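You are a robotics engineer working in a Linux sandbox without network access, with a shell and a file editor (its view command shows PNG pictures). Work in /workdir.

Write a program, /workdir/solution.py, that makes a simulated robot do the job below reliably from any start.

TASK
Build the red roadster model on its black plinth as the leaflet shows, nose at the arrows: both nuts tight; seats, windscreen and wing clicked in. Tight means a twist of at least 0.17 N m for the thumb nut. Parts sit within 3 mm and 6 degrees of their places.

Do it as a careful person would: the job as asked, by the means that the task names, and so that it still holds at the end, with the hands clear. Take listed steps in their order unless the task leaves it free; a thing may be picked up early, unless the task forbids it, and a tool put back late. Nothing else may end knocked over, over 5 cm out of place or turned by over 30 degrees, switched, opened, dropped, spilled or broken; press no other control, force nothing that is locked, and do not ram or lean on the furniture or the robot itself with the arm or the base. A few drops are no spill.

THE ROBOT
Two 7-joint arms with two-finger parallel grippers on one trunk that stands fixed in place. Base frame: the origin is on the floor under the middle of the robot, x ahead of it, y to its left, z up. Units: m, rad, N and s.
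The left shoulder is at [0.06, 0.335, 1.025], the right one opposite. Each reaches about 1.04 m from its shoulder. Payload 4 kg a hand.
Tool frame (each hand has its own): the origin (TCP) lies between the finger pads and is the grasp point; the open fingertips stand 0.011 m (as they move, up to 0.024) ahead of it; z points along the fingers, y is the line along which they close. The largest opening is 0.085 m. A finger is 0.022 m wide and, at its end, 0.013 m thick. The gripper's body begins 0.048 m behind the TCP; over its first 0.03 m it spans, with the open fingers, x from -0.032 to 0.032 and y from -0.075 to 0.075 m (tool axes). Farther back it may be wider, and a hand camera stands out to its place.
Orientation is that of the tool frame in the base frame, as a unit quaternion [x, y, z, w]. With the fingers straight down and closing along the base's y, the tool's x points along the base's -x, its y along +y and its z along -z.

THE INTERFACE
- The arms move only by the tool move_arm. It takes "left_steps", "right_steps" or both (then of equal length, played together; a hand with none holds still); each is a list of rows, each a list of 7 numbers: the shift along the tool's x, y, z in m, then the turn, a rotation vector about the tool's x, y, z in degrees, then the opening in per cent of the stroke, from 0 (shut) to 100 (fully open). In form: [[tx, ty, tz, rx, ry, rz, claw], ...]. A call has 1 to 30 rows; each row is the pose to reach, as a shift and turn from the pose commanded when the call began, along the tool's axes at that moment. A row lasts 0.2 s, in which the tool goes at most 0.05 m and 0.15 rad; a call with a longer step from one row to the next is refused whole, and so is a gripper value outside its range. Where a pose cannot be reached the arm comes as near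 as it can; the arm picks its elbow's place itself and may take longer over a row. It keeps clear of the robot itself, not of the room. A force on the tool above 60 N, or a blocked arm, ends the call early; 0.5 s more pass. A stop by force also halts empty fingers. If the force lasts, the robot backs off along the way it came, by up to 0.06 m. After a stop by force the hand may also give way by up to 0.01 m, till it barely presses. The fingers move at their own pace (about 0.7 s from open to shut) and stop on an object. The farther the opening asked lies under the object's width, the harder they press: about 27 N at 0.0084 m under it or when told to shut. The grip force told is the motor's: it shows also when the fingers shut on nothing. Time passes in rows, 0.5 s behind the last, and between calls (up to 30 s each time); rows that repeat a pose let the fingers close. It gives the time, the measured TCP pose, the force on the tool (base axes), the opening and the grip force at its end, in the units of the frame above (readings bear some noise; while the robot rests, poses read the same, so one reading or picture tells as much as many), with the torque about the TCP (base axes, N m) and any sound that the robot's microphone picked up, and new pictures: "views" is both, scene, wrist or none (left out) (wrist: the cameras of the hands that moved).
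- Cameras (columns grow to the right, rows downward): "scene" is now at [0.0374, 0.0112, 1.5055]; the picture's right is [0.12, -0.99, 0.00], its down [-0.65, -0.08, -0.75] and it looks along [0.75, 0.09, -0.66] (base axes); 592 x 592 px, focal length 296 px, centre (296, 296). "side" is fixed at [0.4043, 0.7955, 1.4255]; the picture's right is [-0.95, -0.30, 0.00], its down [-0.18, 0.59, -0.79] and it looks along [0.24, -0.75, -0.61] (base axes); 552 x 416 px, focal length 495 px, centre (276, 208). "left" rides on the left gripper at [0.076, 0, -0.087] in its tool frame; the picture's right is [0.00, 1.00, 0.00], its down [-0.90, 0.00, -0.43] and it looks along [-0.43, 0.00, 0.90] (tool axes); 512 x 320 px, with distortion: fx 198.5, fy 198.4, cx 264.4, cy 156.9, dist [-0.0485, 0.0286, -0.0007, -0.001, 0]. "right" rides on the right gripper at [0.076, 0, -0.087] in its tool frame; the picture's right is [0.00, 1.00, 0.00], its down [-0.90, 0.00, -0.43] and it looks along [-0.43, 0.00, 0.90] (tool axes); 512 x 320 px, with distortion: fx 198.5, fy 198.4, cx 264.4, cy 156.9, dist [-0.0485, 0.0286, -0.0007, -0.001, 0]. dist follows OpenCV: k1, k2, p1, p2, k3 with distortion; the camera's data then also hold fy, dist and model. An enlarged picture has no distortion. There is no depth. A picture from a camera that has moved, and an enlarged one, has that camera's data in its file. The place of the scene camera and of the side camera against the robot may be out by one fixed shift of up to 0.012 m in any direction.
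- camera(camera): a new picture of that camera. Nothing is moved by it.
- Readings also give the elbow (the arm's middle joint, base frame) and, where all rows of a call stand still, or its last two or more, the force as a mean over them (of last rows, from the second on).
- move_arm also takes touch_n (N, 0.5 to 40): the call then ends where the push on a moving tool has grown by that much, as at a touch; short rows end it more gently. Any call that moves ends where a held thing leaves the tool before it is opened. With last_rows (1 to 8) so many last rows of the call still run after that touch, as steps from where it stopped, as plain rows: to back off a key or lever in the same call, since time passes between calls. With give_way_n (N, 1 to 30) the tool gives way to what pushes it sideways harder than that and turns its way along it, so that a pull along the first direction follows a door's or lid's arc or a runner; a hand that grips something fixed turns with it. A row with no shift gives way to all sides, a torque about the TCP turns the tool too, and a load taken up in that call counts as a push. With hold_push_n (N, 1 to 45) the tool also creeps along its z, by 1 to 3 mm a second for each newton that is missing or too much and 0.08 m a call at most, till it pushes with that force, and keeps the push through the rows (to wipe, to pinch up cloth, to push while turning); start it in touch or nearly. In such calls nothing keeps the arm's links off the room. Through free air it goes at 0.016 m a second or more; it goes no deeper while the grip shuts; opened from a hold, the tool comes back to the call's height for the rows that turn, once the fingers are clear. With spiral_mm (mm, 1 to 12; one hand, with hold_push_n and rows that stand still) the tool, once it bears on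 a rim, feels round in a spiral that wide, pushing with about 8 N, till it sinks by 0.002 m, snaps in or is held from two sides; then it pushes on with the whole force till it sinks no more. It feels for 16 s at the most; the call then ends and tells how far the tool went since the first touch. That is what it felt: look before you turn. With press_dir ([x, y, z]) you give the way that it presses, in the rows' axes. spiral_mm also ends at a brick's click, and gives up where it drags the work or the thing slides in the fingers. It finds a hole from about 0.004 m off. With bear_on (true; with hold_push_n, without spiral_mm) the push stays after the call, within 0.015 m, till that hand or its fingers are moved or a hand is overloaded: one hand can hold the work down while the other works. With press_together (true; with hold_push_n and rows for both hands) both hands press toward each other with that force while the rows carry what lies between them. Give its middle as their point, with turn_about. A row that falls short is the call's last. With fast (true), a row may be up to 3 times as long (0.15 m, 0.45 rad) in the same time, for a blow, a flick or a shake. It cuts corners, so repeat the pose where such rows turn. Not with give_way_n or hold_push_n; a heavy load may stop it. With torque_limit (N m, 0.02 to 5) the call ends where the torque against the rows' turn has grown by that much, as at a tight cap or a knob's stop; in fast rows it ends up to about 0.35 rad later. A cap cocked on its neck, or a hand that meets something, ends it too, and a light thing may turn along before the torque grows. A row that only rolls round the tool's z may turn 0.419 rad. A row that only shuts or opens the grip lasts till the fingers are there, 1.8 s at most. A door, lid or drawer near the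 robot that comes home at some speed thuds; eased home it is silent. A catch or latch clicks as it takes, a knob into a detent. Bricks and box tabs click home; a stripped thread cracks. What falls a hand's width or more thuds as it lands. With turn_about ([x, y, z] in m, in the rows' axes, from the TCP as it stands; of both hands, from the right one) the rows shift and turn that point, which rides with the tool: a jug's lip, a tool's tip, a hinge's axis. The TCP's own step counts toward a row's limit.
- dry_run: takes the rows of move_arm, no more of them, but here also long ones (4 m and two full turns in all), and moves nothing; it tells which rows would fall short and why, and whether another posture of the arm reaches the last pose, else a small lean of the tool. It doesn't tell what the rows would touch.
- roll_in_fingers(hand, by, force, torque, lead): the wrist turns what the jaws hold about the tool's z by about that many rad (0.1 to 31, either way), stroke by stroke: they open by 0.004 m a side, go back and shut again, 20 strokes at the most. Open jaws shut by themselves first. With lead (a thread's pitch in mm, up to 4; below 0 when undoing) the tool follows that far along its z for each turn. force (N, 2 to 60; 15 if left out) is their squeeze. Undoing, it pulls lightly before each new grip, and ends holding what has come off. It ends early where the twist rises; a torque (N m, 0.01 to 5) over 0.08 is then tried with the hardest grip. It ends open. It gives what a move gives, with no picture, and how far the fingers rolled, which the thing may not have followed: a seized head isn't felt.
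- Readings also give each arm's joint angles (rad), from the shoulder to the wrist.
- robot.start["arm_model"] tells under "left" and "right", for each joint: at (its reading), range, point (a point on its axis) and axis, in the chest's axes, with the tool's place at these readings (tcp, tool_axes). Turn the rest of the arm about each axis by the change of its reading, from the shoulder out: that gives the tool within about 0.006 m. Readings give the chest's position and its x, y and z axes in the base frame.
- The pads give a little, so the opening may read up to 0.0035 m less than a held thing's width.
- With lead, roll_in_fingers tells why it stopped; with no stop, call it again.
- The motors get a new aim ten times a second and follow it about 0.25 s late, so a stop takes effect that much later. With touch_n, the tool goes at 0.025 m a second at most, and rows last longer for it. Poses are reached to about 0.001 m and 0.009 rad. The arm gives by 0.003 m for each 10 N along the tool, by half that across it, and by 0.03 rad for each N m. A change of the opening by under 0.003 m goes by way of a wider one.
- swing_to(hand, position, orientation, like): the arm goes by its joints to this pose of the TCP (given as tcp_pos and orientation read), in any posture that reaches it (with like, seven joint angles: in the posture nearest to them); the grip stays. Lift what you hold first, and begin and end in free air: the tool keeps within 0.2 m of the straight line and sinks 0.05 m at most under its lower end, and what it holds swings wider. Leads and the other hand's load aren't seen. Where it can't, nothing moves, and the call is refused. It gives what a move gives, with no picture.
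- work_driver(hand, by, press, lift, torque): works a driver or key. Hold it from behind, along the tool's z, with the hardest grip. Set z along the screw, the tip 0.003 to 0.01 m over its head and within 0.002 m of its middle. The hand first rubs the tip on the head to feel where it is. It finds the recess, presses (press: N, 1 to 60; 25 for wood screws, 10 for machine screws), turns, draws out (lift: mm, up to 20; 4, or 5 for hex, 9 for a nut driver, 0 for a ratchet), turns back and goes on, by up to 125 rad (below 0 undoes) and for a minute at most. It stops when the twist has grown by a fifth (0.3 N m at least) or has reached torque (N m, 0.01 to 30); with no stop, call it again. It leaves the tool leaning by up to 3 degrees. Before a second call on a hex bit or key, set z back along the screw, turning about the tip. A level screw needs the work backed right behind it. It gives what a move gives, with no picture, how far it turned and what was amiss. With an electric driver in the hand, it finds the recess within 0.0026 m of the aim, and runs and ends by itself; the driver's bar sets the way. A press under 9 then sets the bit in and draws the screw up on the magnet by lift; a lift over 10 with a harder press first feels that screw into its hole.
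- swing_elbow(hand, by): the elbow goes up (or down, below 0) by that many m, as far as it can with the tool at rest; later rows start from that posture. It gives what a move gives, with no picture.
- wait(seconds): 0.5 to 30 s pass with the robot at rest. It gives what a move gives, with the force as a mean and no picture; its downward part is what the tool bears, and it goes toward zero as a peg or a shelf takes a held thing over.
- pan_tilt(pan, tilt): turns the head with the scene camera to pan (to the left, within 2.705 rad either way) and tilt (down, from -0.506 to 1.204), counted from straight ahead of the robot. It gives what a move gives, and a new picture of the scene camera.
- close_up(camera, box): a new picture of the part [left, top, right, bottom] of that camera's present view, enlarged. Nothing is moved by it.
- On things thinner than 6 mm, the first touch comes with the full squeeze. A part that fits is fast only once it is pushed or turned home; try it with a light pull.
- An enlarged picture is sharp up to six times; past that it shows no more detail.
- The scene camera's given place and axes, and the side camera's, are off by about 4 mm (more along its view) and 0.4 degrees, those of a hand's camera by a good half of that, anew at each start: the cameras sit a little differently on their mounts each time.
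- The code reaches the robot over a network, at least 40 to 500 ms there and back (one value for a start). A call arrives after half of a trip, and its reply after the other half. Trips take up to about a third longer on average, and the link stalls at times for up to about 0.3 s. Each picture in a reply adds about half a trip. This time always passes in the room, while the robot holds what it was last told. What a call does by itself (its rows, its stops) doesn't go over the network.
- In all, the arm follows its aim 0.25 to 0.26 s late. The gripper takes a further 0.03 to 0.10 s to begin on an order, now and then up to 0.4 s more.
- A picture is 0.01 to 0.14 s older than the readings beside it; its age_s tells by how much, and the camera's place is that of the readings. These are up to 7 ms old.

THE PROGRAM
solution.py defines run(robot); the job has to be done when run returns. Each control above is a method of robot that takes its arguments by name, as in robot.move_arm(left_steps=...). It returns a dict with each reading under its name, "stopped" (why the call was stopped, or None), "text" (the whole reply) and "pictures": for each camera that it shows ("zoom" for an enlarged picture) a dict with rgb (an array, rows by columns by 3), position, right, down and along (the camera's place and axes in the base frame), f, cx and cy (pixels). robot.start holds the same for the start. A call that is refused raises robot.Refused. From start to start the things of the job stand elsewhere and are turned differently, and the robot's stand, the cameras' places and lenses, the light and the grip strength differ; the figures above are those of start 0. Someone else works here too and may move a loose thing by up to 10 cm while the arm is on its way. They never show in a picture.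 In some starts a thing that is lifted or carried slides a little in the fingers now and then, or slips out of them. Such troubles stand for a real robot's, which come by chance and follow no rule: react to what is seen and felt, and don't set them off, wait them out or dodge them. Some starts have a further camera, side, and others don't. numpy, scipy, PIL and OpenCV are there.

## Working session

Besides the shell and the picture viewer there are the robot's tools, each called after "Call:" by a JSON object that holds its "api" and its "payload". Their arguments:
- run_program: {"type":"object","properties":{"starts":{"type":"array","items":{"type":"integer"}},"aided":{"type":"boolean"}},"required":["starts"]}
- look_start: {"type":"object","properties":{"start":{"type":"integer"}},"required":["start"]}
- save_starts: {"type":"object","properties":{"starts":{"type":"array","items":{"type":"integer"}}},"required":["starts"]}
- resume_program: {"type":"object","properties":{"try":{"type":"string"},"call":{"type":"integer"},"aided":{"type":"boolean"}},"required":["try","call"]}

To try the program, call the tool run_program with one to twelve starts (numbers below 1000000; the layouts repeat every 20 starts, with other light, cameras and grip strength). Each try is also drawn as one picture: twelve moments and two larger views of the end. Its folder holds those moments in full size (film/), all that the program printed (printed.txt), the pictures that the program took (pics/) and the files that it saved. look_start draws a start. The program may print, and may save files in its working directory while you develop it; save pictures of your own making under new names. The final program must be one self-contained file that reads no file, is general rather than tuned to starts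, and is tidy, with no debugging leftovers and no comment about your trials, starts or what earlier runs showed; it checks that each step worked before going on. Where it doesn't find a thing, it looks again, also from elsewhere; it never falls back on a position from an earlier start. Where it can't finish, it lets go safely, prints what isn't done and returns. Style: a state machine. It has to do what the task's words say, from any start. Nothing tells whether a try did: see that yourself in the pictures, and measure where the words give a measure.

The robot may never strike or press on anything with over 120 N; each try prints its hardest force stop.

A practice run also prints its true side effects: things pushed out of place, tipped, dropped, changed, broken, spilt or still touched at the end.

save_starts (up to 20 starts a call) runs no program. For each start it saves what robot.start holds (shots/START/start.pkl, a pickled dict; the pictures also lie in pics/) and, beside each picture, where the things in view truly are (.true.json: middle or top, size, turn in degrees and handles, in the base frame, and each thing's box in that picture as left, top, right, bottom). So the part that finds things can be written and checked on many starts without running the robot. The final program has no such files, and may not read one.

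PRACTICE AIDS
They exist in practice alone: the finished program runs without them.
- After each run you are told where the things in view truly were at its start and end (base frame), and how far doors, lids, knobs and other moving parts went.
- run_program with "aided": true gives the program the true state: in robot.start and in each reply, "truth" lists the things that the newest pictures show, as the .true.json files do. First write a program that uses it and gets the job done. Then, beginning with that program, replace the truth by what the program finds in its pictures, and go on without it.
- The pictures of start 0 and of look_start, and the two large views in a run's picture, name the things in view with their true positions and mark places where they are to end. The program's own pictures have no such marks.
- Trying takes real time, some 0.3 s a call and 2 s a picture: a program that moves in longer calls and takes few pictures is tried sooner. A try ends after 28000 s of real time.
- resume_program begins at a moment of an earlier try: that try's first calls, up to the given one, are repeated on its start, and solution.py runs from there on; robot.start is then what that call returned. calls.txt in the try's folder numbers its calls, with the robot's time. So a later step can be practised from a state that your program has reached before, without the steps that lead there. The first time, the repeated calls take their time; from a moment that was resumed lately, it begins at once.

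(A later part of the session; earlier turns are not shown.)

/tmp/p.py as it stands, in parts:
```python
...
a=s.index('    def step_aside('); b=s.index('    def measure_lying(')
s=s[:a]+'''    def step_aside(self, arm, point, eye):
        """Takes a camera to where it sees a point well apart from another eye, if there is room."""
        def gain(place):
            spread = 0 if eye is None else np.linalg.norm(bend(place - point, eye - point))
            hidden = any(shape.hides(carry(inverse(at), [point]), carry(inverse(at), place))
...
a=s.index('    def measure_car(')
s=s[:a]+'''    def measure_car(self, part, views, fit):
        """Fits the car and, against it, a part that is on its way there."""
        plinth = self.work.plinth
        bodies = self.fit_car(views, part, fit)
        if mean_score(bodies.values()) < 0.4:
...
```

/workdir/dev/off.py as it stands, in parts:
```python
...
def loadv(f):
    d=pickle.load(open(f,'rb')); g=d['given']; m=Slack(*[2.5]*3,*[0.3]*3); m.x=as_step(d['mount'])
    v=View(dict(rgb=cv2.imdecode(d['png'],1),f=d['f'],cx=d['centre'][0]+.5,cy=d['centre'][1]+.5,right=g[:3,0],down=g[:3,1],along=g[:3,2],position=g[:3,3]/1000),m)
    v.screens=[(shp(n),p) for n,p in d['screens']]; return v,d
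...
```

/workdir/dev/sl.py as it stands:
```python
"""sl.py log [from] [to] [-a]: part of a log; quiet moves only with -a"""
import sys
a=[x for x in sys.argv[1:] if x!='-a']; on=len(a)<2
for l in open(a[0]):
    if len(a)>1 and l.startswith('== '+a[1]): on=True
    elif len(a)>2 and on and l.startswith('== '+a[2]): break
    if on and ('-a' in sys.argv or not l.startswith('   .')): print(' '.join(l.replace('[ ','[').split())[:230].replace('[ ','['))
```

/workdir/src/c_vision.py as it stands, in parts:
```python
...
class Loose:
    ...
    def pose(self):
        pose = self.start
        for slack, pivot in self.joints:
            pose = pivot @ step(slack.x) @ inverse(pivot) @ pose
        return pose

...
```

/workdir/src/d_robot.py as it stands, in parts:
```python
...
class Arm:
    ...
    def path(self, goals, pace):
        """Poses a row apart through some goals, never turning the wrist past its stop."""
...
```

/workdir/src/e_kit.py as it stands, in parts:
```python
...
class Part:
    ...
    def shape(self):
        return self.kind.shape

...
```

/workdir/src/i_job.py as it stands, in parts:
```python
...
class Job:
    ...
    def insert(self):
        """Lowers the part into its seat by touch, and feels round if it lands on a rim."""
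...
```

```bash
cd /workdir && python3 dev/sl.py runs/017_start116/log.txt | head -150
```

```text
> survey #0 0s 1s real
f001_plinth_survey plinth 0.90/488 moved [0.27 6.58 -0.76 0. -0. -0.45]
f002_plinth_survey plinth 0.86/956 moved [3.85 -4.83 4.27 0. 0. -0.13]
stock: missing [] changed []
plinth [597.39 40.9 759.67 0. -0. 90.03] [array([-3.43, -4.37, 0.36, 0.07, 0.18, -0.42]), array([0.75, -0.74, -3.06, -0.01, -0.01, 0.01])]
== floor pan -> APPROACH 532s real
grasp left cost 1.30 (49, 0, 7) play 10.0 cant 0 lean [-10. -0. 0.] [-10. -0. 0.]
> approach #54 0s 532s real
f003_floor_pan_approach floor pan 0.75/777 moved [-0.56 -0.25 -0.82 0.08 -0.26 -0.06]
f004_floor_pan_approach floor pan 0.53/784 moved [1.28 -0.27 -1.14 0.06 0.5 -0.06]
> pick #59 0s 557s real
#61 l touch_n=6 [742.9 92.6 778.1] F [0.8 0.3 0.3] M [0.0, -0.01, -0.01] open 54.5
#63 l touch_n=20 [743.6 93.1 803.7] F [0.9 -1.4 -1.9] M [0.13, 0.02, -0.03] open 44.1
> bring #63 121s 568s real
#64 l [597.5 94.1 878.9] F [0. 0.1 -0.1] M [0.0, 0.0, 0.02] open 0.0 stopped in row 15 (left hand): the held thing left the tool; the commanded pose is now the measured one
floor pan: it has left the fingers
> recover #64 124s 571s real
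#66 l touch_n=8 [597.3 100.1 912.8] F [0.3 0.6 -0.6] M [-0.01, 0.03, -0.01] open 6.1
== floor pan -> SEARCH 575s real
> search #68 130s 575s real
f005_floor_pan_search roll hoop 0.64/156 moved [1.43 -1.01 -0.07 0.02 -3.97 1.92]
stock: missing ['floor pan'] changed []
f006_floor_pan_search floor pan 0.09/2213 moved [3.2 -3.76 5.91 0.78 -0.42 0.56]
f007_floor_pan_search floor pan 0.77/2476 moved [660.84 41.42 760.4 4.31 4.13 91.4 ]
== floor pan -> APPROACH 750s real
grasp left cost 0.50 (49, 0, 7) play 10.0 cant 0 lean [0. 5. -0.] [0. -0. 0.]
> approach #92 0s 750s real
f008_floor_pan_approach floor pan 0.78/729 moved [-0.04 0.14 -0.17 0.09 -0.05 -0.01]
f009_floor_pan_approach floor pan 0.28/717 moved [0.27 1.11 -0.33 0.5 -0.12 -0.83]
> pick #97 0s 783s real
#99 l touch_n=6 [662.3 90.5 787.6] F [0.9 0.7 -0.2] M [-0.01, 0.0, -0.03] open 54.2
#100 l touch_n=6 [663.1 90.4 789.4] F [0.8 0.5 1.1] M [-0.06, 0.04, 0.02] open 54.2
#102 l touch_n=20 [664.6 90.7 813.5] F [-0.1 -0.4 -0.4] M [0.05, -0.01, 0.03] open 44.0
> bring #102 216s 795s real
f010_floor_pan_bring floor pan 0.67/1692 moved [1.05 -0.06 -0.59 0.1 0.19 -0.04]
f011_floor_pan_bring floor pan 0.72/1694 moved [0.02 0.19 -0.14 0.15 -0.1 0.01]
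car moved [-0.28 -0.34 0.09] vs target [0.13 -0.47 81.37 0.05 0.08 -0.21] off 1.1 mean 0.82 low []
> insert #112 0s 837s real
#114 l touch_n=5 [598.9 90.9 862.1] F [0.1 0.3 -1.8] M [0.1, 0.02, -0.02] open 44.0
#115 l touch_n=5 [597.7 90.7 858.9] F [-0.5 0.7 -1.8] M [0.11, -0.02, 0.01] open 44.0 stopped in row 6 (left hand): TOUCH
#116 l touch_n=5 [597.8 91.6 815.3] F [0.7 -0.7 -2.5] M [0.1, -0.02, 0.03] open 44.0 gap [0.62 -0.29 20.83 0.05 -0.08 0.28]
#117 l touch_n=5 [598.1 91.1 794.5] F [-1. 0.7 2.1] M [0.17, 0.07, 0.0] open 44.0 gap [0.04 -0.38 0.17 -0.11 0.08 -0.05]
#118 l hold_push_n=8 [598.4 90.9 794.5] F [-2.9 -0.2 8. ] M [0.35, 0.04, -0.11] open 44.0 gap [-0.12 -0.57 0.1 -0.03 -0. -0.13]
#119 l [598. 91.2 794.5] F [0.1 -0.5 3.1] M [0.13, 0.03, -0.1] open 44.0 gap [0.18 -0.39 0.1 -0.03 -0. 0.11]
> release #119 252s 874s real
f012_floor_pan_release floor pan 0.64/1593 moved [-0.59 -0.65 -0.49 0.47 -0.02 -0.09]
f013_floor_pan_release floor pan 0.71/1595 moved [0.14 0.37 -0.49 0.26 -0.13 -0.04]
car moved [0.59 -0.32 0.09] vs target [0.32 -0.55 -0.01 -0.23 -0.15 0.19] off 1.2 mean 0.88 low []
#126 l touch_n=8 [597.1 91.1 827.6] F [0.6 0.3 0.5] M [0.02, -0.03, -0.02] open 49.6
> check #128 263s 901s real
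f014_floor_pan_check floor pan 0.70/1981 moved [0.35 -0.35 0.29 -0.02 0.01 0.06]
f015_floor_pan_check floor pan 0.74/1989 moved [-0.11 0.16 -0.2 0.08 -0.02 -0.03]
car moved [-0.04 -0.23 0.18] vs target [0.61 -0.51 -0.1 -0.16 -0.15 0.23] off 1.4 mean 0.91 low []
== floor pan -> CHOOSE 912s real
== front wheel set -> APPROACH 912s real
grasp left cost 0.41 (0, 54.4, 5) play 10.0 cant 0 lean [-0. -0. 0.] [0. -0. 0.]
> approach #136 0s 912s real
f016_front_wheel_set_approach wheel set 0.91/423 moved [-0.07 -0.12 -0.43 0.11 -0.01 0. ]
> pick #142 0s 925s real
#144 l touch_n=6 [712. 393.3 799. ] F [-0.4 -0.4 0.4] M [0.0, -0.01, 0.02] open 25.3
#146 l touch_n=20 [712.3 393.5 823.6] F [0. 0.6 -1.7] M [-0.02, 0.06, 0.04] open 14.9
> bring #146 288s 931s real
f017_front_wheel_set_bring wheel set 0.78/764 moved [-0.8 -0.55 -0.03 -0.3 -1.67 -0.06]
f018_front_wheel_set_bring wheel set 0.82/767 moved [-0.26 -0.03 0.48 -0.23 -1.98 0.02]
car moved [0.23 -0.08 -0.32] vs target [1.65 0.29 27.66 0.09 -3.37 0.15] off 1.8 mean 0.77 low []
> insert #154 0s 956s real
#156 l touch_n=5 [543.6 134. 825.8] F [-0.4 -0.2 -1.3] M [0.04, 0.0, -0.03] open 14.9 gap [-0.12 -0.55 15.02 -0.39 -0.13 0.16]
#157 l touch_n=5 [543.1 133.8 811.2] F [-1.3 0.5 2.6] M [0.0, 0.02, -0.01] open 14.9 gap [-0.35 -0.05 0.42 -0.39 -0.13 0.16]
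#158 l hold_push_n=8 [543.4 133.7 811.1] F [-2.5 0.6 8.5] M [0.04, 0.09, 0.01] open 14.9 gap [-0.45 -0.35 0.32 -0.39 -0.13 0.16]
> release #159 314s 973s real
f019_front_wheel_set_release wheel set 0.69/610 moved [0.15 -0.09 0.59 0.05 -0.72 -0.19]
f020_front_wheel_set_release wheel set 0.77/619 moved [-0.11 -0.07 0.47 -0.02 -0.15 -0.02]
car moved [-0.21 -0.34 -0.11] vs target [-0.09 -0.34 0.51 -0.37 -0.84 0.13] off 0.6 mean 0.79 low []
#165 l touch_n=8 [543.1 136.2 844.9] F [-0.3 -0.5 -0.6] M [-0.03, 0.03, 0.0] open 19.9
> check #167 322s 990s real
f021_front_wheel_set_check wheel set 0.76/743 moved [0.22 0.25 -0.55 0.5 0.37 -0.03]
f022_front_wheel_set_check wheel set 0.81/747 moved [-0.27 -0.21 0.32 -0.12 -0.93 -0.03]
car moved [0.02 0.04 -0.01] vs target [-0.15 -0.18 0.21 -0.06 -1.38 0.12] off 0.4 mean 0.80 low []
== front wheel set -> CHOOSE 1006s real
== rear wheel set -> APPROACH 1007s real
grasp left cost 0.34 (0, 54.4, 5) play 10.0 cant 0 lean [-0. -0. 0.] [0. -0. 0.]
> approach #171 0s 1007s real
f023_rear_wheel_set_approach wheel set 0.90/424 moved [0.45 -0.2 -0.31 0.05 -0.01 0.06]
> pick #177 0s 1018s real
#179 l touch_n=6 [550.7 394.9 798.8] F [-0.5 1. 0.7] M [0.01, 0.01, -0.01] open 25.0
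#181 l touch_n=20 [551.9 395.2 823.8] F [0.7 0.4 -0.3] M [0.0, 0.02, 0.0] open 15.1
> bring #181 344s 1027s real
f024_rear_wheel_set_bring wheel set 0.76/774 moved [0.61 -0.63 -0.25 -0.31 -0.58 -0.2 ]
f025_rear_wheel_set_bring wheel set 0.84/773 moved [-0.28 -0.03 0.23 -0.19 -1.1 0.06]
car moved [-0.09 0.56 0.02] vs target [0.32 -1.1 28.82 0.07 -1.76 0.42] off 1.3 mean 0.79 low []
> insert #189 0s 1049s real
#191 l touch_n=5 [545.4 -45. 825.4] F [-0.6 0.6 0.1] M [-0.02, 0.02, 0.01] open 14.8 gap [0.13 -1.45 14.47 0.15 -0.22 -0.07]
#192 l touch_n=5 [544.3 -45.7 810.9] F [-2.5 0.7 3.8] M [-0.01, 0.0, 0.04] open 14.8 gap [-0.73 -0.62 0.52 -0.42 0.19 0.02]
#193 l hold_push_n=8 [544.4 -45.9 810.8] F [-2.1 1.6 7.3] M [0.06, 0.06, 0.08] open 15.6 gap [-0.77 -0.73 0.42 -0.41 0.19 0.18]
#194 l [544.4 -45.9 810.9] F [-2.2 1.9 4.8] M [0.03, 0.03, 0.13] open 15.6 gap [-0.77 -0.73 0.52 -0.41 0.19 0.18]
> release #194 371s 1072s real
f026_rear_wheel_set_release wheel set 0.69/627 moved [-0.02 -0.17 0.24 -0.09 -2.4 0.04]
f027_rear_wheel_set_release wheel set 0.74/637 moved [-0.27 -0.05 0.35 -0.05 0.9 -0.03]
car moved [0.09 -0.16 -0.04] vs target [-0.27 -0.77 0.52 -0.33 -1.28 0.04] off 0.9 mean 0.79 low []
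#200 l touch_n=8 [543.7 -44.2 843.8] F [0.7 -0.7 0.3] M [-0.02, -0.02, 0.01] open 21.1
> check #202 381s 1095s real
f028_rear_wheel_set_check wheel set 0.74/736 moved [0.22 0.17 -0.53 0.39 0.53 -0.06]
f029_rear_wheel_set_check wheel set 0.79/736 moved [-0.3 -0.16 0.34 -0.03 -1.2 0.08]
car moved [-0.11 -0. 0.1 ] vs target [-0.25 -0.81 0.33 -0.03 -1.95 0.07] off 0.9 mean 0.79 low []
== rear wheel set -> CHOOSE 1102s real
== dashboard -> APPROACH 1103s real
grasp right cost 0.79 (0, -3, 28) play 10.0 cant 0 lean [-0. -15. 0.] [0. -15. 0.]
> approach #206 0s 1103s real
f030_dashboard_approach dashboard 0.90/258 moved [-0.54 0.05 0.18 0.06 -0.06 0.14]
f031_dashboard_approach dashboard 0.69/262 moved [7.22 0.05 0.2 0.05 0. 0.15]
> pick #210 0s 1111s real
#212 r touch_n=6 [730.4 -171. 802.2] F [0.1 -0.5 0.1] M [-0.02, 0.01, 0.03] open 23.5
#214 r touch_n=20 [730.6 -170.9 827.2] F [-0.7 0. -0.4] M [0.02, 0.0, 0.02] open 13.9
> bring #214 402s 1120s real
f032_dashboard_bring dashboard 0.84/361 moved [-1.68 -0.22 0.25 -0.3 -0.17 -0.26]
f033_dashboard_bring dashboard 0.85/365 moved [-0.11 -0.29 0.42 -0.02 0.25 0.02]
car moved [0.15 -0.13 0.17] vs target [-1.36 1.86 36.75 0.28 0.5 0.25] off 2.4 mean 0.77 low []
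> insert #220 0s 1140s real
#222 r touch_n=5 [596.5 67.1 834.6] F [-0.1 -0.5 0. ] M [-0.03, -0.02, -0.02] open 13.9 gap [-0.81 0.09 10.05 0.28 -0.06 0.33]
#223 r touch_n=5 [595.9 67.2 824.6] F [-1.9 -2.4 3.8] M [0.12, 0.03, 0.09] open 13.9 gap [-0.55 0.24 0.07 -0.19 -0.24 -0.11]
#224 r hold_push_n=8 [596. 67.2 824.5] F [-2.6 -3.2 8.1] M [0.09, 0.12, 0.08] open 13.9 gap [-0.44 0.14 -0.03 -0.19 -0.35 -0.1 ]
#225 r [595.9 67.2 824.6] F [-0.9 -1.9 4. ] M [0.07, 0.03, 0.02] open 13.9 gap [-0.43 0.13 0.07 -0.3 -0.36 -0.21]
> release #225 426s 1159s real
f034_dashboard_release dashboard 0.85/304 moved [-0.45 -0.19 0.46 0.43 -0.05 0.29]
f035_dashboard_release dashboard 0.87/306 moved [-0.03 -0.31 0.41 -0.05 0.14 0.03]
car moved [0.15 -0. 0.04] vs target [-0.12 0.14 -0.1 -0.22 -0.71 -0.27] off 0.9 mean 0.78 low []
#231 r touch_n=8 [586.5 66.9 854.9] F [0.2 0.4 -0.6] M [0.01, 0.0, 0.01] open 18.8
> check #233 437s 1191s real
f036_dashboard_check dashboard 0.86/530 moved [-0.06 0.48 -0.38 0.23 0.58 0.03]
f037_dashboard_check dashboard 0.90/530 moved [0.24 -0.39 0.61 0.02 -0. -0. ]
car moved [-0.01 -0.05 0.09] vs target [-0.09 0.4 -0.06 -0.08 -0.13 -0.26] off 0.6 mean 0.81 low []
== dashboard -> CHOOSE 1198s real
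== centre console -> APPROACH 1199s real
grasp right cost 0.33 (-3, 0, 8) play 10.0 cant 0 lean [-0. -0. 0.] [-0. -0. 0.]
> approach #237 0s 1199s real
f038_centre_console_approach centre console 0.90/204 moved [-0.64 -0.28 0.16 -0.02 -0.21 0.39]
f039_centre_console_approach centre console 0.65/192 moved [-0.48 -0.25 0.07 -0.07 -0.01 0.5 ]
> pick #240 0s 1211s real
#242 r touch_n=6 [629.6 -212.5 780.4] F [0.5 -0.8 -0.4] M [-0.02, 0.02, 0.01] open 22.5
#244 r touch_n=20 [629.8 -212.2 806.3] F [0.6 -0.6 1.1] M [0.03, 0.01, 0.01] open 12.1
> bring #244 459s 1218s real
f040_centre_console_bring centre console 0.79/351 moved [-0.14 0.69 0.48 0.05 -0.06 -0.5 ]
f041_centre_console_bring centre console 0.80/355 moved [0.25 0.37 0.29 -0.12 0.06 0.1 ]
car moved [0.14 0.36 0.13] vs target [-0.08 -1.07 58.55 0.08 -0.13 0.23] off 1.2 mean 0.82 low []
> insert #249 0s 1232s real
#251 r touch_n=5 [597.6 30.5 812.3] F [-1.1 -0.6 -0.1] M [-0.02, 0.02, -0.01] open 12.1 gap [-0.46 0.44 9.45 0.08 -0.13 0.23]
#252 r touch_n=5 [598.1 31.1 802.6] F [-0.4 -0.1 2.8] M [-0.03, 0.05, 0.01] open 12.1 gap [0.13 -0.12 -0.25 -0.08 -0.13 0.23]
#253 r hold_push_n=8 [598.3 31.3 802.5] F [-2.4 -2. 8.5] M [0.01, 0.07, 0.01] open 12.1 gap [0.33 -0.32 -0.35 -0.08 -0.13 0.23]
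#254 r [598.1 31.2 802.5] F [0.2 0.6 4.3] M [-0.01, 0.02, 0.01] open 12.1 gap [0.23 -0.21 -0.35 -0.24 -0.13 0.23]
> release #254 485s 1252s real
```

View /workdir/runs/017_start116/film.png

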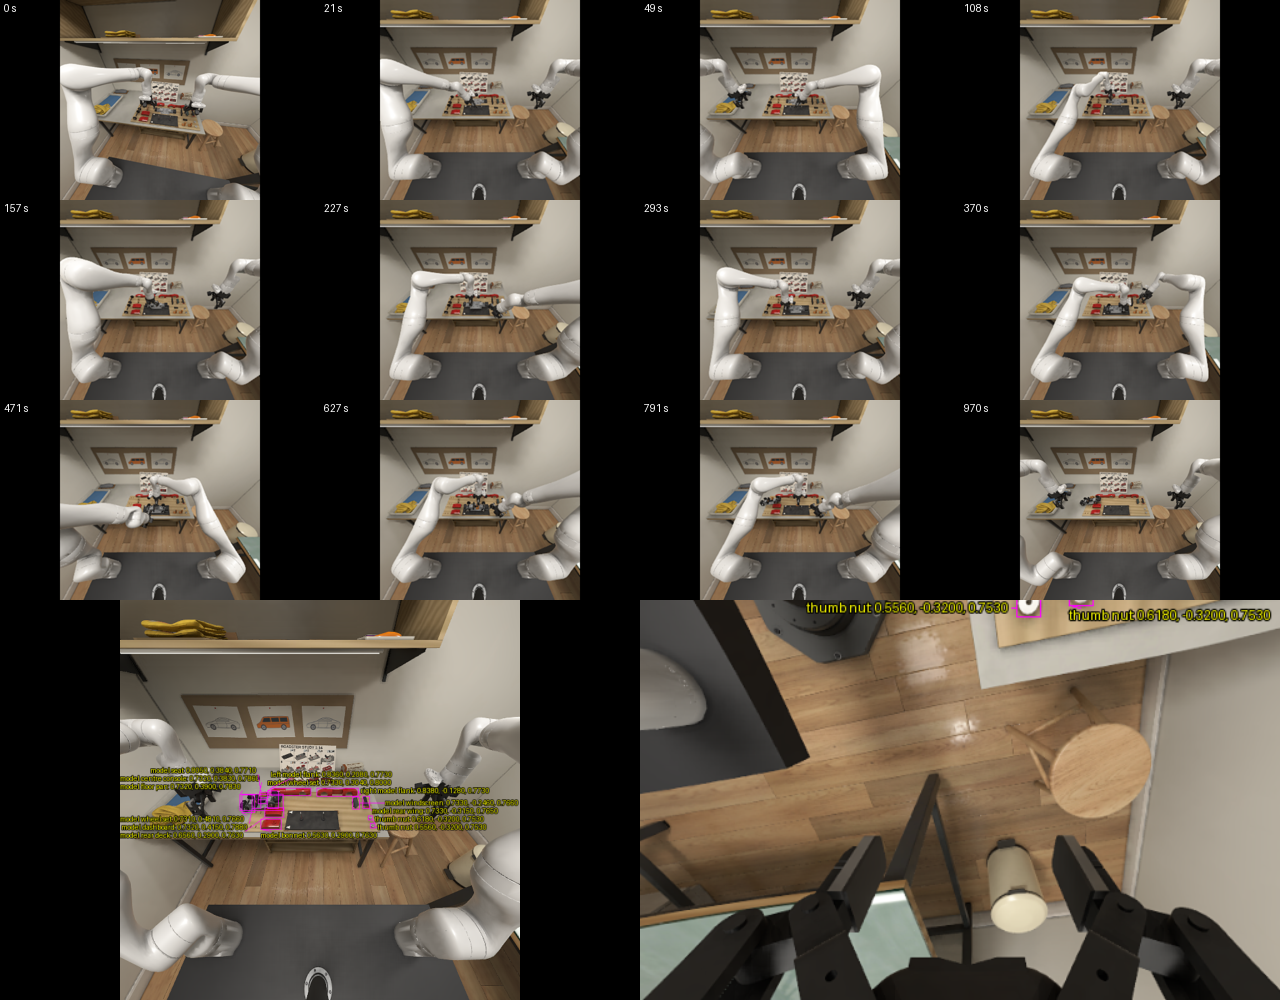

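```bash
cd /workdir && python3 dev/sl.py runs/017_start116/log.txt "left seat" | cut -c1-260 | head -130
```

```text
== left seat -> APPROACH 1283s real
grasp right cost 0.29 (-10, 0, 25) play 10.0 cant 0 lean [-0. -0. 0.] [-0. -0. 0.]
> approach #262 0s 1283s real
f046_left_seat_approach seat 0.90/265 moved [-0.01 -0.17 0.19 0.01 -0.27 0.42]
f047_left_seat_approach seat 0.41/221 moved [-0.26 -0.25 0.06 0.1 -0.18 0.26]
> pick #265 0s 1290s real
#267 r touch_n=6 [560.4 -194.3 796. ] F [0.4 0.5 0.5] M [0.0, 0.01, 0.01] open 39.2
#269 r touch_n=20 [561.4 -195.1 821.4] F [0.8 0.1 0.1] M [-0.01, -0.02, 0.02] open 28.8
> bring #269 516s 1297s real
f048_left_seat_bring seat 0.87/430 moved [-0.35 0.31 -0.31 0.18 0.51 0.12]
f049_left_seat_bring seat 0.89/430 moved [0.29 0.26 0.58 -0.11 0.49 0.21]
car moved [0.07 0.28 0.01] vs target [0.13 -0.78 41.42 0.09 -0.04 0.01] off 0.9 mean 0.84 low []
> insert #275 0s 1315s real
#277 r touch_n=5 [574.3 11.6 826.4] F [0.1 0.3 0.2] M [0.0, -0.02, -0.02] open 28.8 gap [-0.35 -0.37 8.32 0.09 -0.04 0.01]
#278 r touch_n=5 [574.1 11.4 818.5] F [0.1 1.1 -3.1] M [-0.02, 0.06, 0.03] open 28.8 gap [-0.55 -0.15 0.42 0.09 -0.04 0.01] heard: snap stopped in row 12 (right hand): TOUCH
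> click #278 538s 1325s real
> release #278 538s 1325s real
#280 r touch_n=8 [573.4 11.5 853.6] F [-0.1 -0.9 -0.3] M [0.02, -0.03, 0.01] open 34.5
> check #282 544s 1329s real
f050_left_seat_check seat 0.83/548 moved [-0.33 -0.2 -0.57 0.23 -0.74 -0.52]
f051_left_seat_check seat 0.88/564 moved [0.28 0.24 0.46 -0.16 0.57 0.16]
car moved [-0.15 0.02 0.07] vs target [0.15 -0.04 0.36 0.17 -0.23 -0.35] off 0.6 mean 0.82 low []
== left seat -> CHOOSE 1340s real
== right seat -> APPROACH 1340s real
grasp right cost 0.36 (-10, 0, 25) play 10.0 cant 0 lean [-0. 0. 0.] [-0. -0. 0.]
> approach #285 0s 1340s real
f052_right_seat_approach seat 0.90/265 moved [-0.01 0.28 0.18 0.03 -0.23 0.93]
f053_right_seat_approach seat 0.40/220 moved [-0.32 -0.18 0.04 0.32 0.12 0.37]
> pick #288 0s 1348s real
#290 r touch_n=6 [559.4 -262.9 796.2] F [-0.2 0.7 -0.5] M [-0.02, -0.03, -0.01] open 38.1
#292 r touch_n=20 [559.8 -262.8 821.6] F [0. 0.5 0.4] M [-0.02, 0.01, 0.02] open 28.8
> bring #292 565s 1357s real
f054_right_seat_bring seat 0.87/432 moved [0.38 0.3 -0.31 -0.24 0.08 0.19]
f055_right_seat_bring seat 0.89/437 moved [0.3 0.3 0.5 -0.03 0.18 0.02]
car moved [-0.09 -0.27 -0.1 ] vs target [1.49 0.78 40.21 -0.18 0.05 -0.28] off 1.9 mean 0.84 low []
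> insert #298 0s 1381s real
#300 r touch_n=5 [621.8 11.8 827.2] F [0.2 -0.6 0.7] M [-0.04, 0.0, 0.0] open 28.8 gap [0.77 0.17 8.8 -0.18 0.05 0.21]
#301 r touch_n=5 [621.9 10.9 818.5] F [-0.7 -0.5 4.2] M [-0.02, 0.17, -0.02] open 28.8 gap [-0.13 0.24 0.1 -0.02 0.05 0.21] heard: snap
> click #301 589s 1392s real
> release #301 589s 1392s real
#302 r [621.9 11. 816.3] F [0.2 -0.2 0. ] M [-0.02, 0.0, -0.01] open 34.9 heard: pop
#303 r touch_n=8 [622.3 10.4 851.6] F [-0.1 -0.9 -0.1] M [0.01, 0.01, 0.01] open 34.9
> check #305 595s 1397s real
f056_right_seat_check seat 0.82/463 moved [-0.67 -0.55 -0.39 0.45 -1.54 -0.63]
f057_right_seat_check seat 0.89/464 moved [0.06 0.36 0.51 -0.2 1.44 0.16]
car moved [-0.04 0.01 0.01] vs target [-0.05 0.08 0.23 0.26 -0.09 -0.01] off 0.3 mean 0.82 low []
right seat: it isn't in its seat
> recover #307 0s 1404s real
== right seat -> APPROACH 1404s real
grasp left cost 0.51 (-10, 0, 25) play 10.0 cant 0 lean [0. 0. -0.] [-0. -0. 0.]
> approach #307 0s 1404s real
f058_right_seat_approach seat 0.82/199 moved [-0.57 -0.13 -0.23 -0.04 -0.23 0.16]
f059_right_seat_approach seat 0.31/243 moved [0.52 1.09 -0.03 0.11 0. 4.6 ]
> pick #311 0s 1415s real
#313 l touch_n=6 [621.8 11.5 819.2] F [0.5 -1.2 0. ] M [0.01, -0.03, 0.03] open 38.4
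#315 l touch_n=20 [622.6 10.8 844.6] F [-2.2 -0.4 -2.2] M [-0.08, -0.01, 0.02] open 28.8 gap [-0.68 -0.75 25.44 0.12 -0.41 0.3 ]
> bring #315 618s 1425s real
#316 l [622.3 11.7 859.6] F [0.4 0.5 -4.2] M [-0.1, -0.09, 0.01] open 28.8
f060_right_seat_bring seat 0.50/290 moved [-0.04 -0.1 0.1 -0.46 0.48 -0.19]
LOW car mean 0.11
f061_right_seat_bring plinth 0.22/367 moved [0.11 0.35 0.3 0. 0. 0.14]
LOW car mean 0.11
right seat: the car isn't where it was
> recover #320 0s 1459s real
#321 l touch_n=20 [622.3 11.2 884.4] F [-0.3 0.3 -4.2] M [-0.11, -0.12, 0.01] open 28.8
> bring #321 635s 1477s real
#323 l [622.8 12.7 859. ] F [-0.4 0.9 -0.3] M [0.05, -0.01, -0.04] open 28.8 heard: pop
f062_right_seat_bring seat 0.78/300 moved [0.51 -0.22 -0.42 -0.51 0.17 -0.43]
f063_right_seat_bring seat 0.85/302 moved [0.6 0.01 -0.34 -0.07 -1.11 0.11]
car moved [-0.35 -0.22 -0.16] vs target [0.91 -0.56 40.01 0.54 -1. 0.2 ] off 1.2 mean 0.78 low []
> insert #327 0s 1504s real
#329 l touch_n=5 [621.9 12.5 828.3] F [-1.1 1.6 0.4] M [0.03, 0.0, -0.01] open 28.8 gap [-0.17 -0.01 9.05 0.06 -0.03 0.2 ]
#330 l touch_n=5 [622.2 12.7 819.4] F [-1.8 0.3 4.6] M [0.11, 0.08, 0.03] open 28.8 gap [0.08 -0.23 0.16 0.14 -0.11 0.2 ] heard: snap
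#331 l hold_push_n=8 [622.3 12.6 819.4] F [-2.4 1.6 8.2] M [0.15, 0.18, 0.02] open 28.8 gap [-0.02 -0.33 0.16 0.14 -0.11 0.2 ]
#332 l [622.2 12.7 819.4] F [-1.1 -0.8 5.4] M [0.12, 0.14, 0.05] open 28.8 gap [0.08 -0.23 0.16 0.14 -0.11 0.2 ]
> click #332 663s 1523s real
#333 l hold_push_n=13 [622.3 12.6 819.3] F [-3.9 0.8 13. ] M [0.2, 0.29, 0.02] open 28.8 gap [-0.02 -0.33 0.06 0.14 -0.11 0.2 ]
#334 l [622.2 12.7 819.4] F [0.6 -0.3 7.4] M [0.14, 0.21, 0.0] open 28.8 gap [0.01 -0.3 0.15 0.06 -0.03 0.2 ]
#335 l hold_push_n=18 [622.3 12.6 819.3] F [-3.4 1.5 18. ] M [0.2, 0.4, -0.04] open 28.8 gap [-0.09 -0.4 0.05 0.06 -0.03 0.2 ]
#336 l [622.2 12.7 819.3] F [-0.6 0.2 11.2] M [0.12, 0.3, 0.01] open 28.8 gap [-0.06 -0.37 0.04 -0.02 0.05 0.2 ]
#337 l touch_n=2.5 [622.2 12.7 819.4] F [0.9 -1.8 5. ] M [0.03, 0.15, 0.01] open 28.8 gap [-0.12 -0.3 0.13 0.06 0.13 0.2 ]
right seat: it doesn't click in
> recover #337 671s 1547s real
#338 l touch_n=20 [620.8 12.9 839. ] F [-0.4 -3. -4.3] M [-0.17, -0.11, 0.01] open 28.8 gap [-0.16 0.91 19.68 -0.1 0.46 0.04]
> bring #338 674s 1555s real
#340 l [620.7 12.6 852.7] F [1.3 -0.1 -2.8] M [-0.11, -0.11, 0.01] open 28.8
f064_right_seat_bring seat 0.51/299 moved [-0.49 -0.01 0.14 -0.4 1.61 -0.08]
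LOW car mean 0.12
f065_right_seat_bring plinth 0.27/319 moved [-0.37 1.18 -0.24 0. 0. -0.2 ]
LOW car mean 0.12
right seat: the car isn't where it was
> recover #344 0s 1604s real
#345 l touch_n=20 [620.4 13.1 877.3] F [0.2 -4.1 -3.8] M [-0.22, -0.12, 0.06] open 28.8
#347 l [751.9 362.1 855.5] F [0.1 0.9 -3.9] M [-0.14, -0.09, 0.02] open 28.8
#348 l touch_n=4 [751.3 363.3 827.1] F [-0.4 -0.1 -1.3] M [-0.28, -0.09, 0.02] open 28.8 stopped in row 10 (left hand): TOUCH
#350 l touch_n=8 [751.3 363.5 862.8] F [0.2 0.8 0.3] M [0.02, 0.02, 0.0] open 34.7
== right seat -> SEARCH 1659s real
> search #352 715s 1659s real
f066_right_seat_search roll hoop 0.27/171 moved [4.48 -4.57 -0.11 0.17 9.32 -8.99]
stock: missing ['right seat', 'roll hoop'] changed []
f067_right_seat_search seat 0.00/0 moved [0. 0. 0. 0. -0. -0.]
f068_right_seat_search seat 0.86/545 moved [704.25 368.13 777.08 -8.54 8.32 87.91]
== right seat -> APPROACH 1698s real
grasp left cost 0.45 (-10, 0, 25) play 10.0 cant 0 lean [-11. 0. 0.] [0. -0. 0.]
> approach #366 0s 1698s real
f069_right_seat_approach seat 0.85/211 moved [-0.34 0.04 -0.25 0.08 -0.14 0.27]
f070_right_seat_approach seat 0.46/148 moved [-6.7 0.77 -0.15 -0.03 -0.33 1.49]
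> pick #369 0s 1706s real
#371 l touch_n=6 [703.2 366.3 826.7] F [0.7 0.2 0. ] M [-0.02, 0.06, -0.03] open 38.3
#373 l touch_n=20 [703.6 371.9 850.7] F [0.5 -0.1 0.4] M [0.02, 0.0, 0.01] open 28.9
> bring #373 759s 1715s real
f071_right_seat_bring seat 0.75/284 moved [0.39 -0.25 -1.11 -0.17 -0.76 -0.35]
LOW car mean 0.15
f072_right_seat_bring plinth 0.81/362 moved [0.21 0.93 -0.02 0. -0. -0.01]
LOW car mean 0.15
right seat: the car isn't where it was
> recover #378 0s 1734s real
#379 l touch_n=20 [622.7 12.5 884. ] F [-0.3 -0.2 0.3] M [0.0, -0.02, 0.02] open 28.9
> bring #379 777s 1737s real
f073_right_seat_bring seat 0.79/287 moved [0.16 -0.38 -0.7 -0.1 -0.57 -0.38]
LOW car mean 0.15
f074_right_seat_bring plinth 0.82/354 moved [-0.08 -0.03 -0.01 0. -0. 0.01]
LOW car mean 0.15
right seat: the car isn't where it was
> recover #385 0s 1762s real
#386 l touch_n=20 [621.6 11.9 884.2] F [-0.2 0.6 0.7] M [0.0, 0.0, 0.01] open 28.9
> bring #386 800s 1768s real
f075_right_seat_bring seat 0.72/297 moved [0.3 -0.32 -0.84 -0.09 -0.65 -0.4 ]
LOW car mean 0.15
f076_right_seat_bring plinth 0.82/367 moved [-0.07 -0.06 0.03 0. -0. -0.01]
```

```bash
cd /workdir && for d in runs/016_start10* runs/017_start1*; do echo $d; python3 dev/sl.py $d/log.txt "left seat" bonnet | grep -E "heard|^grasp|^==.*APP" | cut -c1-200; done | grep -v "^==" | head -120; ls runs/016_start101/*right_seat_release*
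```

```text
runs/016_start100
grasp right cost 0.25 (-10, 0, 25) play 10.0 cant 0 lean [-0. 0. 0.] [-0. -0. 0.]
#238 r touch_n=5 [573.5 11.3 819.8] F [-0.2 1.1 0.6] M [-0.02, 0.03, -0.01] open 29.4 gap [-0.24 -0.23 0.06 -0.22 0.2 0.32] heard: snap stopped in row 13 (right hand): TOUCH
grasp right cost 0.40 (-10, 0, 25) play 10.0 cant 0 lean [-0. 0. 0.] [-0. 0. 0.]
#264 r touch_n=5 [621.9 9.8 820.7] F [-0.4 -0.6 3.9] M [-0.1, 0.06, 0.03] open 28.9 gap [0.1 0.17 0.18 0.05 -0.04 -0.01] heard: snap
runs/016_start101
grasp right cost 0.25 (-10, 0, 25) play 10.0 cant 0 lean [-0. 0. 0.] [-0. -0. 0.]
#236 r touch_n=5 [573.2 10.4 818.5] F [0.6 0.6 0.7] M [-0.1, -0.02, 0.0] open 28.6 gap [-0.35 -0.13 0.41 -0.04 0.39 -0.21] heard: snap stopped in row 13 (right hand): TOUCH
grasp right cost 0.40 (-10, 0, 25) play 10.0 cant 0 lean [-0. 0. 0.] [-0. 0. 0.]
grasp right cost 0.43 (-10, 0, 25) play 10.0 cant 0 lean [1. 0. -0.] [-0. 0. 0.]
#278 r touch_n=5 [621.8 10.4 818.5] F [-0.1 -0.1 4. ] M [-0.06, 0.01, -0.02] open 28.7 gap [-0.23 -0.1 0.29 0.07 -0.02 -0.08] heard: snap
runs/016_start102
grasp right cost 0.25 (-10, 0, 25) play 10.0 cant 0 lean [-0. 0. 0.] [-0. -0. 0.]
#244 r touch_n=5 [573.5 9.9 819. ] F [0.8 -0.2 0.4] M [-0.06, -0.01, 0.02] open 29.4 gap [0. -0.06 0.49 0.07 0.42 0.05] heard: snap stopped in row 14 (right hand): TOUCH
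grasp right cost 0.40 (-10, 0, 25) play 10.0 cant 0 lean [-0. 0. 0.] [-0. 0. 0.]
grasp right cost 0.48 (-10, 0, 25) play 10.0 cant 0 lean [0. 0. -0.] [-0. 0. 0.]
#286 r touch_n=5 [621.3 9.8 818.3] F [0.3 0.1 0.5] M [-0.03, 0.03, 0.0] open 29.1 gap [-0.19 0.38 0.79 -0.1 0.25 -0.07] heard: snap stopped in row 12 (right hand): TOUCH
runs/016_start103
grasp right cost 0.29 (-10, 0, 25) play 10.0 cant 0 lean [-0. 0. 0.] [-0. -0. 0.]
#250 r touch_n=5 [573.8 8.9 819.1] F [1.1 -0.2 -0.2] M [-0.08, 0.03, -0.01] open 29.3 gap [0.13 -0.28 0.31 -0.09 0.07 0.15] heard: snap stopped in row 14 (right hand): TOUCH
grasp right cost 0.36 (-10, 0, 25) play 10.0 cant 0 lean [-0. 0. 0.] [-0. 0. 0.]
#276 r touch_n=5 [621.7 10.2 818. ] F [-0.4 0.9 -0.1] M [-0.06, -0.01, 0.02] open 29.4 gap [0.11 0.54 0.43 0.16 0.05 -0.14] heard: snap stopped in row 13 (right hand): TOUCH
runs/016_start104
grasp right cost 0.25 (-10, 0, 25) play 10.0 cant 0 lean [-0. -0. 0.] [-0. -0. 0.]
#240 r touch_n=5 [573.2 8.2 816.9] F [0. 0.6 0.4] M [-0.09, -0.01, -0.02] open 28.7 gap [0.17 -0.33 0.27 -0.11 0.25 -0.08] heard: snap stopped in row 12 (right hand): TOUCH
grasp right cost 0.39 (-10, 0, 25) play 10.0 cant 0 lean [-0. 0. 0.] [-0. 0. 0.]
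#266 r touch_n=5 [621.6 9.5 817.9] F [1.2 -1. 0.2] M [0.05, -0.01, 0.04] open 28.8 gap [-0.06 -0.06 0.27 -0.01 0.2 0.11] heard: snap stopped in row 13 (right hand): TOUCH
runs/016_start105
grasp right cost 0.26 (-10, 0, 25) play 10.0 cant 0 lean [-0. -0. 0.] [-0. -0. 0.]
#239 r touch_n=5 [573.3 8.7 818.6] F [-0.1 -0.4 0.4] M [-0.12, -0.02, 0.0] open 28.9 gap [-0.05 -0.36 0.41 0.1 0.29 -0.2 ] heard: snap stopped in row 12 (right hand): TOUCH
grasp right cost 0.40 (-10, 0, 25) play 10.0 cant 0 lean [-0. 0. 0.] [-0. 0. 0.]
#265 r touch_n=5 [621.5 8.7 818.3] F [1.3 0.7 0.7] M [-0.11, 0.04, 0.01] open 28.9 gap [0.05 -0.08 0.54 -0.02 0.19 0.11] heard: snap stopped in row 13 (right hand): TOUCH
runs/016_start106
grasp right cost 0.25 (-10, 0, 25) play 10.0 cant 0 lean [-0. 0. 0.] [-0. -0. 0.]
#280 r touch_n=5 [572.5 9.1 818.2] F [1. 0.5 2.8] M [-0.09, -0.03, -0.01] open 28.7 gap [-0.07 0.23 0.25 -0.15 0.04 -0.21] heard: snap
grasp right cost 0.39 (-10, 0, 25) play 10.0 cant 0 lean [-0. 0. 0.] [-0. 0. 0.]
#306 r touch_n=5 [621.1 10.3 818.4] F [-0.2 -0.1 0.3] M [0.01, -0.01, 0.03] open 29.2 gap [0.03 0.32 0.24 0.06 0.04 0.12] heard: snap stopped in row 12 (right hand): TOUCH
runs/016_start107
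grasp right cost 0.25 (-10, 0, 25) play 10.0 cant 0 lean [-0. 0. 0.] [-0. -0. 0.]
#242 r touch_n=5 [573.1 10. 819.3] F [0.2 1. 1.5] M [-0.09, 0.0, 0.04] open 28.6 gap [-0.58 -0.01 0.49 0.2 0.29 -0.25] heard: snap stopped in row 14 (right hand): TOUCH
grasp right cost 0.39 (-10, 0, 25) play 10.0 cant 0 lean [-0. 0. 0.] [0. -0. 0.]
#268 r touch_n=5 [621.1 10.9 817.8] F [0.6 -0.2 3.7] M [-0.2, -0.02, -0.01] open 28.9 gap [0.37 0.2 0.41 -0.09 0.11 0.01] heard: snap
runs/017_start108
grasp right cost 0.25 (-10, 0, 25) play 10.0 cant 0 lean [-0. 0. 0.] [-0. -0. 0.]
#240 r touch_n=5 [573.1 9. 818.5] F [0.3 -0.9 0.6] M [-0.01, -0.04, -0.03] open 29.1 gap [-0.31 0.14 0.25 0.07 -0.07 0.03] heard: snap stopped in row 14 (right hand): TOUCH
grasp right cost 0.38 (-10, 0, 25) play 10.0 cant 0 lean [-0. 0. 0.] [-0. -0. 0.]
#262 r touch_n=5 [621.4 10. 818.3] F [-0.3 0.2 1.1] M [0.0, 0.04, -0.03] open 29.0 gap [-0.13 -0.31 0.14 -0.03 0.09 -0.04] heard: snap stopped in row 14 (right hand): TOUCH
runs/017_start109
grasp right cost 0.25 (-10, 0, 25) play 10.0 cant 0 lean [-0. 0. 0.] [-0. -0. 0.]
#264 r touch_n=5 [572.9 13.3 818.2] F [-0.2 -0.1 0.5] M [0.02, 0.02, 0.02] open 29.2 gap [0.02 -0.5 0.47 -0.06 0.09 0. ] heard: snap stopped in row 13 (right hand): TOUCH
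grasp right cost 0.39 (-10, 0, 25) play 10.0 cant 0 lean [-0. 0. 0.] [0. -0. 0.]
#286 r touch_n=5 [621.2 11.6 817.9] F [-1.6 -1. 2.6] M [-0.1, 0.08, 0.0] open 29.1 gap [-0.25 0.1 0.19 -0.02 -0.02 0.2 ] heard: snap
runs/017_start110
grasp right cost 0.28 (-10, 0, 25) play 10.0 cant 0 lean [-0. 0. 0.] [0. -0. 0.]
#244 r touch_n=5 [573.9 9.7 819.8] F [1.5 0.2 -0.4] M [0.0, -0.04, 0.02] open 28.6 gap [-0.2 -0.05 0.39 0.06 -0.01 0.16] heard: snap stopped in row 12 (right hand): TOUCH
grasp right cost 0.36 (-10, 0, 25) play 10.0 cant 0 lean [-0. -0. 0.] [0. -0. 0.]
#266 r touch_n=5 [621.6 10.1 819.9] F [-1.2 0.3 -0.4] M [-0.03, 0.04, 0.01] open 28.7 gap [-0.2 -0. 0.24 -0.01 -0.01 -0.14] heard: snap stopped in row 12 (right hand): TOUCH
runs/017_start111
grasp right cost 0.25 (-10, 0, 25) play 10.0 cant 0 lean [-0. 0. 0.] [-0. -0. 0.]
#244 r touch_n=5 [573.9 8.6 818.3] F [-1.5 -0.9 4. ] M [0.0, -0.09, 0.02] open 29.0 gap [-0.26 -0.21 0.37 -0.05 0.1 0.03] heard: snap
grasp right cost 0.39 (-10, 0, 25) play 10.0 cant 0 lean [-0. 0. 0.] [0. -0. 0.]
#266 r touch_n=5 [621.7 9.4 819.4] F [-0.3 0.1 4.3] M [-0.15, 0.05, 0.06] open 28.7 gap [0.36 0.24 0.11 0.22 -0.04 0.1 ] heard: snap
runs/017_start112
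grasp right cost 0.28 (-10, 0, 25) play 10.0 cant 0 lean [-0. 0. 0.] [-0. -0. 0.]
#237 r touch_n=5 [573.1 9.6 818.5] F [-0.8 -0.8 4.4] M [-0.12, -0.03, -0.05] open 29.4 gap [-0.07 -0.35 -0.02 -0.07 0. -0.08] heard: snap
grasp right cost 0.35 (-10, 0, 25) play 10.0 cant 0 lean [-0. 0. 0.] [-0. -0. 0.]
#259 r touch_n=5 [621. 9.6 818.4] F [0.2 0.6 0. ] M [-0.06, -0.01, 0.0] open 28.8 gap [-0.16 0.15 0.03 0.01 0.25 -0.01] heard: snap stopped in row 13 (right hand): TOUCH
runs/017_start113
grasp right cost 0.28 (-10, 0, 25) play 10.0 cant 0 lean [-0. 0. 0.] [-0. -0. 0.]
#246 r touch_n=5 [573.3 8.8 818.1] F [-0.9 0.2 0.3] M [-0.05, -0.01, 0.0] open 28.9 gap [-0.07 -0.27 0.11 -0.05 0.26 -0.23] heard: snap stopped in row 13 (right hand): TOUCH
grasp right cost 0.36 (-10, 0, 25) play 10.0 cant 0 lean [-0. -0. 0.] [0. 0. -0.]
#267 r touch_n=5 [621.4 9.9 817.8] F [0.1 -1.6 3.9] M [0.0, 0.12, 0.04] open 29.0 gap [0.16 -0.09 0.43 0.07 0.07 0.14] heard: snap
runs/017_start114
grasp right cost 0.25 (-10, 0, 25) play 10.0 cant 0 lean [-0. 0. 0.] [-0. -0. 0.]
#273 r touch_n=5 [573.4 10.4 818.7] F [0.1 0.2 0.8] M [0.05, -0.01, 0.01] open 28.7 gap [-0.17 0.01 0.16 -0.05 0.1 0.03] heard: snap stopped in row 13 (right hand): TOUCH
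grasp right cost 0.39 (-10, 0, 25) play 10.0 cant 0 lean [-0. 0. 0.] [-0. -0. 0.]
#295 r touch_n=5 [620.9 11. 818.7] F [-0.8 -0.1 3.1] M [0.0, 0.08, 0.0] open 28.5 gap [0.29 0.58 0.33 -0.01 0.12 0.16] heard: snap
runs/017_start115
grasp right cost 0.25 (-10, 0, 25) play 10.0 cant 0 lean [-0. 0. 0.] [-0. -0. 0.]
#249 r touch_n=5 [574.7 10. 819.4] F [0.4 0.2 1.3] M [0.04, -0.05, -0.01] open 28.9 gap [-0.17 -0.08 0.35 -0.06 0. 0.11] heard: snap stopped in row 13 (right hand): TOUCH
grasp right cost 0.39 (-10, 0, 25) play 10.0 cant 0 lean [-0. 0. 0.] [-0. 0. 0.]
#271 r touch_n=5 [622.5 11.6 818.3] F [1. -0.1 1.2] M [0.01, 0.01, 0.01] open 28.7 gap [0.08 0.26 0.22 0.14 0.03 0.16] heard: snap stopped in row 13 (right hand): TOUCH
runs/017_start116
grasp right cost 0.29 (-10, 0, 25) play 10.0 cant 0 lean [-0. -0. 0.] [-0. -0. 0.]
#278 r touch_n=5 [574.1 11.4 818.5] F [0.1 1.1 -3.1] M [-0.02, 0.06, 0.03] open 28.8 gap [-0.55 -0.15 0.42 0.09 -0.04 0.01] heard: snap stopped in row 12 (right hand): TOUCH
grasp right cost 0.36 (-10, 0, 25) play 10.0 cant 0 lean [-0. 0. 0.] [-0. -0. 0.]
#301 r touch_n=5 [621.9 10.9 818.5] F [-0.7 -0.5 4.2] M [-0.02, 0.17, -0.02] open 28.8 gap [-0.13 0.24 0.1 -0.02 0.05 0.21] heard: snap
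#302 r [621.9 11. 816.3] F [0.2 -0.2 0. ] M [-0.02, 0.0, -0.01] open 34.9 heard: pop
grasp left cost 0.51 (-10, 0, 25) play 10.0 cant 0 lean [0. 0. -0.] [-0. -0. 0.]
#323 l [622.8 12.7 859. ] F [-0.4 0.9 -0.3] M [0.05, -0.01, -0.04] open 28.8 heard: pop
#330 l touch_n=5 [622.2 12.7 819.4] F [-1.8 0.3 4.6] M [0.11, 0.08, 0.03] open 28.8 gap [0.08 -0.23 0.16 0.14 -0.11 0.2 ] heard: snap
grasp left cost 0.45 (-10, 0, 25) play 10.0 cant 0 lean [-11. 0. 0.] [0. -0. 0.]
grasp left cost 0.74 (-10, 0, 25) play 10.0 cant 0 lean [-11. -0. 0.] [0. -0. 0.]
#428 l touch_n=20 [753.3 372.9 850.5] F [0.2 -0.1 0.3] M [-0.01, -0.01, 0.0] open 29.5 heard: pop
runs/017_start117
grasp right cost 0.29 (-10, 0, 25) play 10.0 cant 0 lean [-0. 0. 0.] [-0. -0. 0.]
#270 r touch_n=5 [574. 11.3 818.7] F [-0.2 0.5 0.9] M [0.05, -0.01, -0.04] open 28.8 gap [-0.14 -0.33 0.17 0.12 -0.11 -0.01] heard: snap stopped in row 14 (right hand): TOUCH
grasp right cost 0.37 (-10, 0, 25) play 10.0 cant 0 lean [-0. 0. 0.] [-0. -0. 0.]
#292 r touch_n=5 [622.2 10.8 818.9] F [0.9 -0.2 0.6] M [-0.01, 0.01, 0.02] open 28.8 gap [-0.09 -0.37 0.22 -0.02 -0.11 0.02] heard: snap stopped in row 14 (right hand): TOUCH
runs/017_start118
grasp right cost 0.29 (-10, 0, 25) play 10.0 cant 0 lean [-0. 0. 0.] [-0. -0. 0.]
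#274 r touch_n=5 [573.8 9.8 819.3] F [0.6 -0.1 1.1] M [0.01, -0.03, -0.02] open 29.1 gap [-0.03 -0.18 0.26 -0.13 0.03 -0.03] heard: snap stopped in row 13 (right hand): TOUCH
grasp right cost 0.36 (-10, 0, 25) play 10.0 cant 0 lean [-0. 0. 0.] [-0. -0. 0.]
#296 r touch_n=5 [622.2 10.3 818.5] F [-1.5 -0.2 3.2] M [0.04, 0.07, 0.02] open 29.2 gap [-0.12 -0.02 0.25 0.02 0.02 -0.26] heard: snap
runs/017_start119
grasp right cost 0.25 (-10, 0, 25) play 10.0 cant 0 lean [-0. 0. 0.] [0. -0. 0.]
#242 r touch_n=5 [573.2 10.9 818.9] F [0.1 -0.3 0.7] M [0.03, -0.04, 0.0] open 29.1 gap [-0.02 -0.19 0.47 -0.11 -0.04 -0.26] heard: snap stopped in row 13 (right hand): TOUCH
grasp right cost 0.39 (-10, 0, 25) play 10.0 cant 0 lean [-0. 0. 0.] [0. -0. 0.]
#264 r touch_n=5 [621. 10.1 818.4] F [1. -0.4 1.4] M [0.01, 0.02, -0.01] open 28.9 gap [-0.32 0.41 0.19 0.18 -0.01 0.14] heard: snap stopped in row 14 (right hand): TOUCH
runs/016_start101/f058_right_seat_release_0.jpg
runs/016_start101/f058_right_seat_release_0.pkl
runs/016_start101/f058_right_seat_release_1.jpg
runs/016_start101/f058_right_seat_release_1.pkl
runs/016_start101/f059_right_seat_release_0.jpg
runs/016_start101/f059_right_seat_release_1.jpg
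```

```bash
cd /workdir && grep -n "pop" runs/016_start100/log.txt | cut -c1-250; python3 - <<'EOF'
import sys; sys.path.insert(0,'/workdir/dev')
from off import *
ims=[]
for f in ['runs/016_start101/f058_right_seat_release_1.pkl']+sorted(glob.glob('runs/016_start10[247]/*right_seat_release_1.pkl')):
    v,d=loadv(f); print(f,v.rgb.shape,v.pose[:3,3])
    ims.append(cv2.resize(v.rgb,(900,int(900*v.rgb.shape[0]/v.rgb.shape[1]))))
h=max(i.shape[0] for i in ims); ims=[np.pad(i,((0,h-i.shape[0]),(0,0),(0,0))) for i in ims]
cv2.imwrite('/tmp/a.png',(np.vstack([np.hstack(ims[:2]),np.hstack(ims[2:4])])[...,::-1]/255.)**0.7*255)
EOF
```

```text
511:    #490 l hold_push_n=8 [544.7  40.2 855.6] F [ 0.2 -0.1 -2.2] M [-0.03, 0.05, 0.01] open 12.6  heard: pop
524:    #502 l touch_n=20 [544.3  42.1 841.7] F [ 0.   0.5 -1.6] M [-0.03, 0.04, -0.01] open 12.6 gap [ 3.58  1.68 29.07 -0.54  1.42  0.18] heard: pop
runs/016_start101/f058_right_seat_release_1.pkl (320, 512, 3) [623.44  87.61 905.42]
runs/016_start102/f057_right_seat_release_1.pkl (320, 512, 3) [625.92  85.01 905.07]
runs/016_start104/f053_right_seat_release_1.pkl (320, 512, 3) [619.49  85.07 905.09]
runs/016_start107/f053_right_seat_release_1.pkl (320, 512, 3) [621.83  85.32 901.93][ WARN:0@2.501] global loadsave.cpp:1063 imwrite_ Unsupported depth image for selected encoder is fallbacked to CV_8U.
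```

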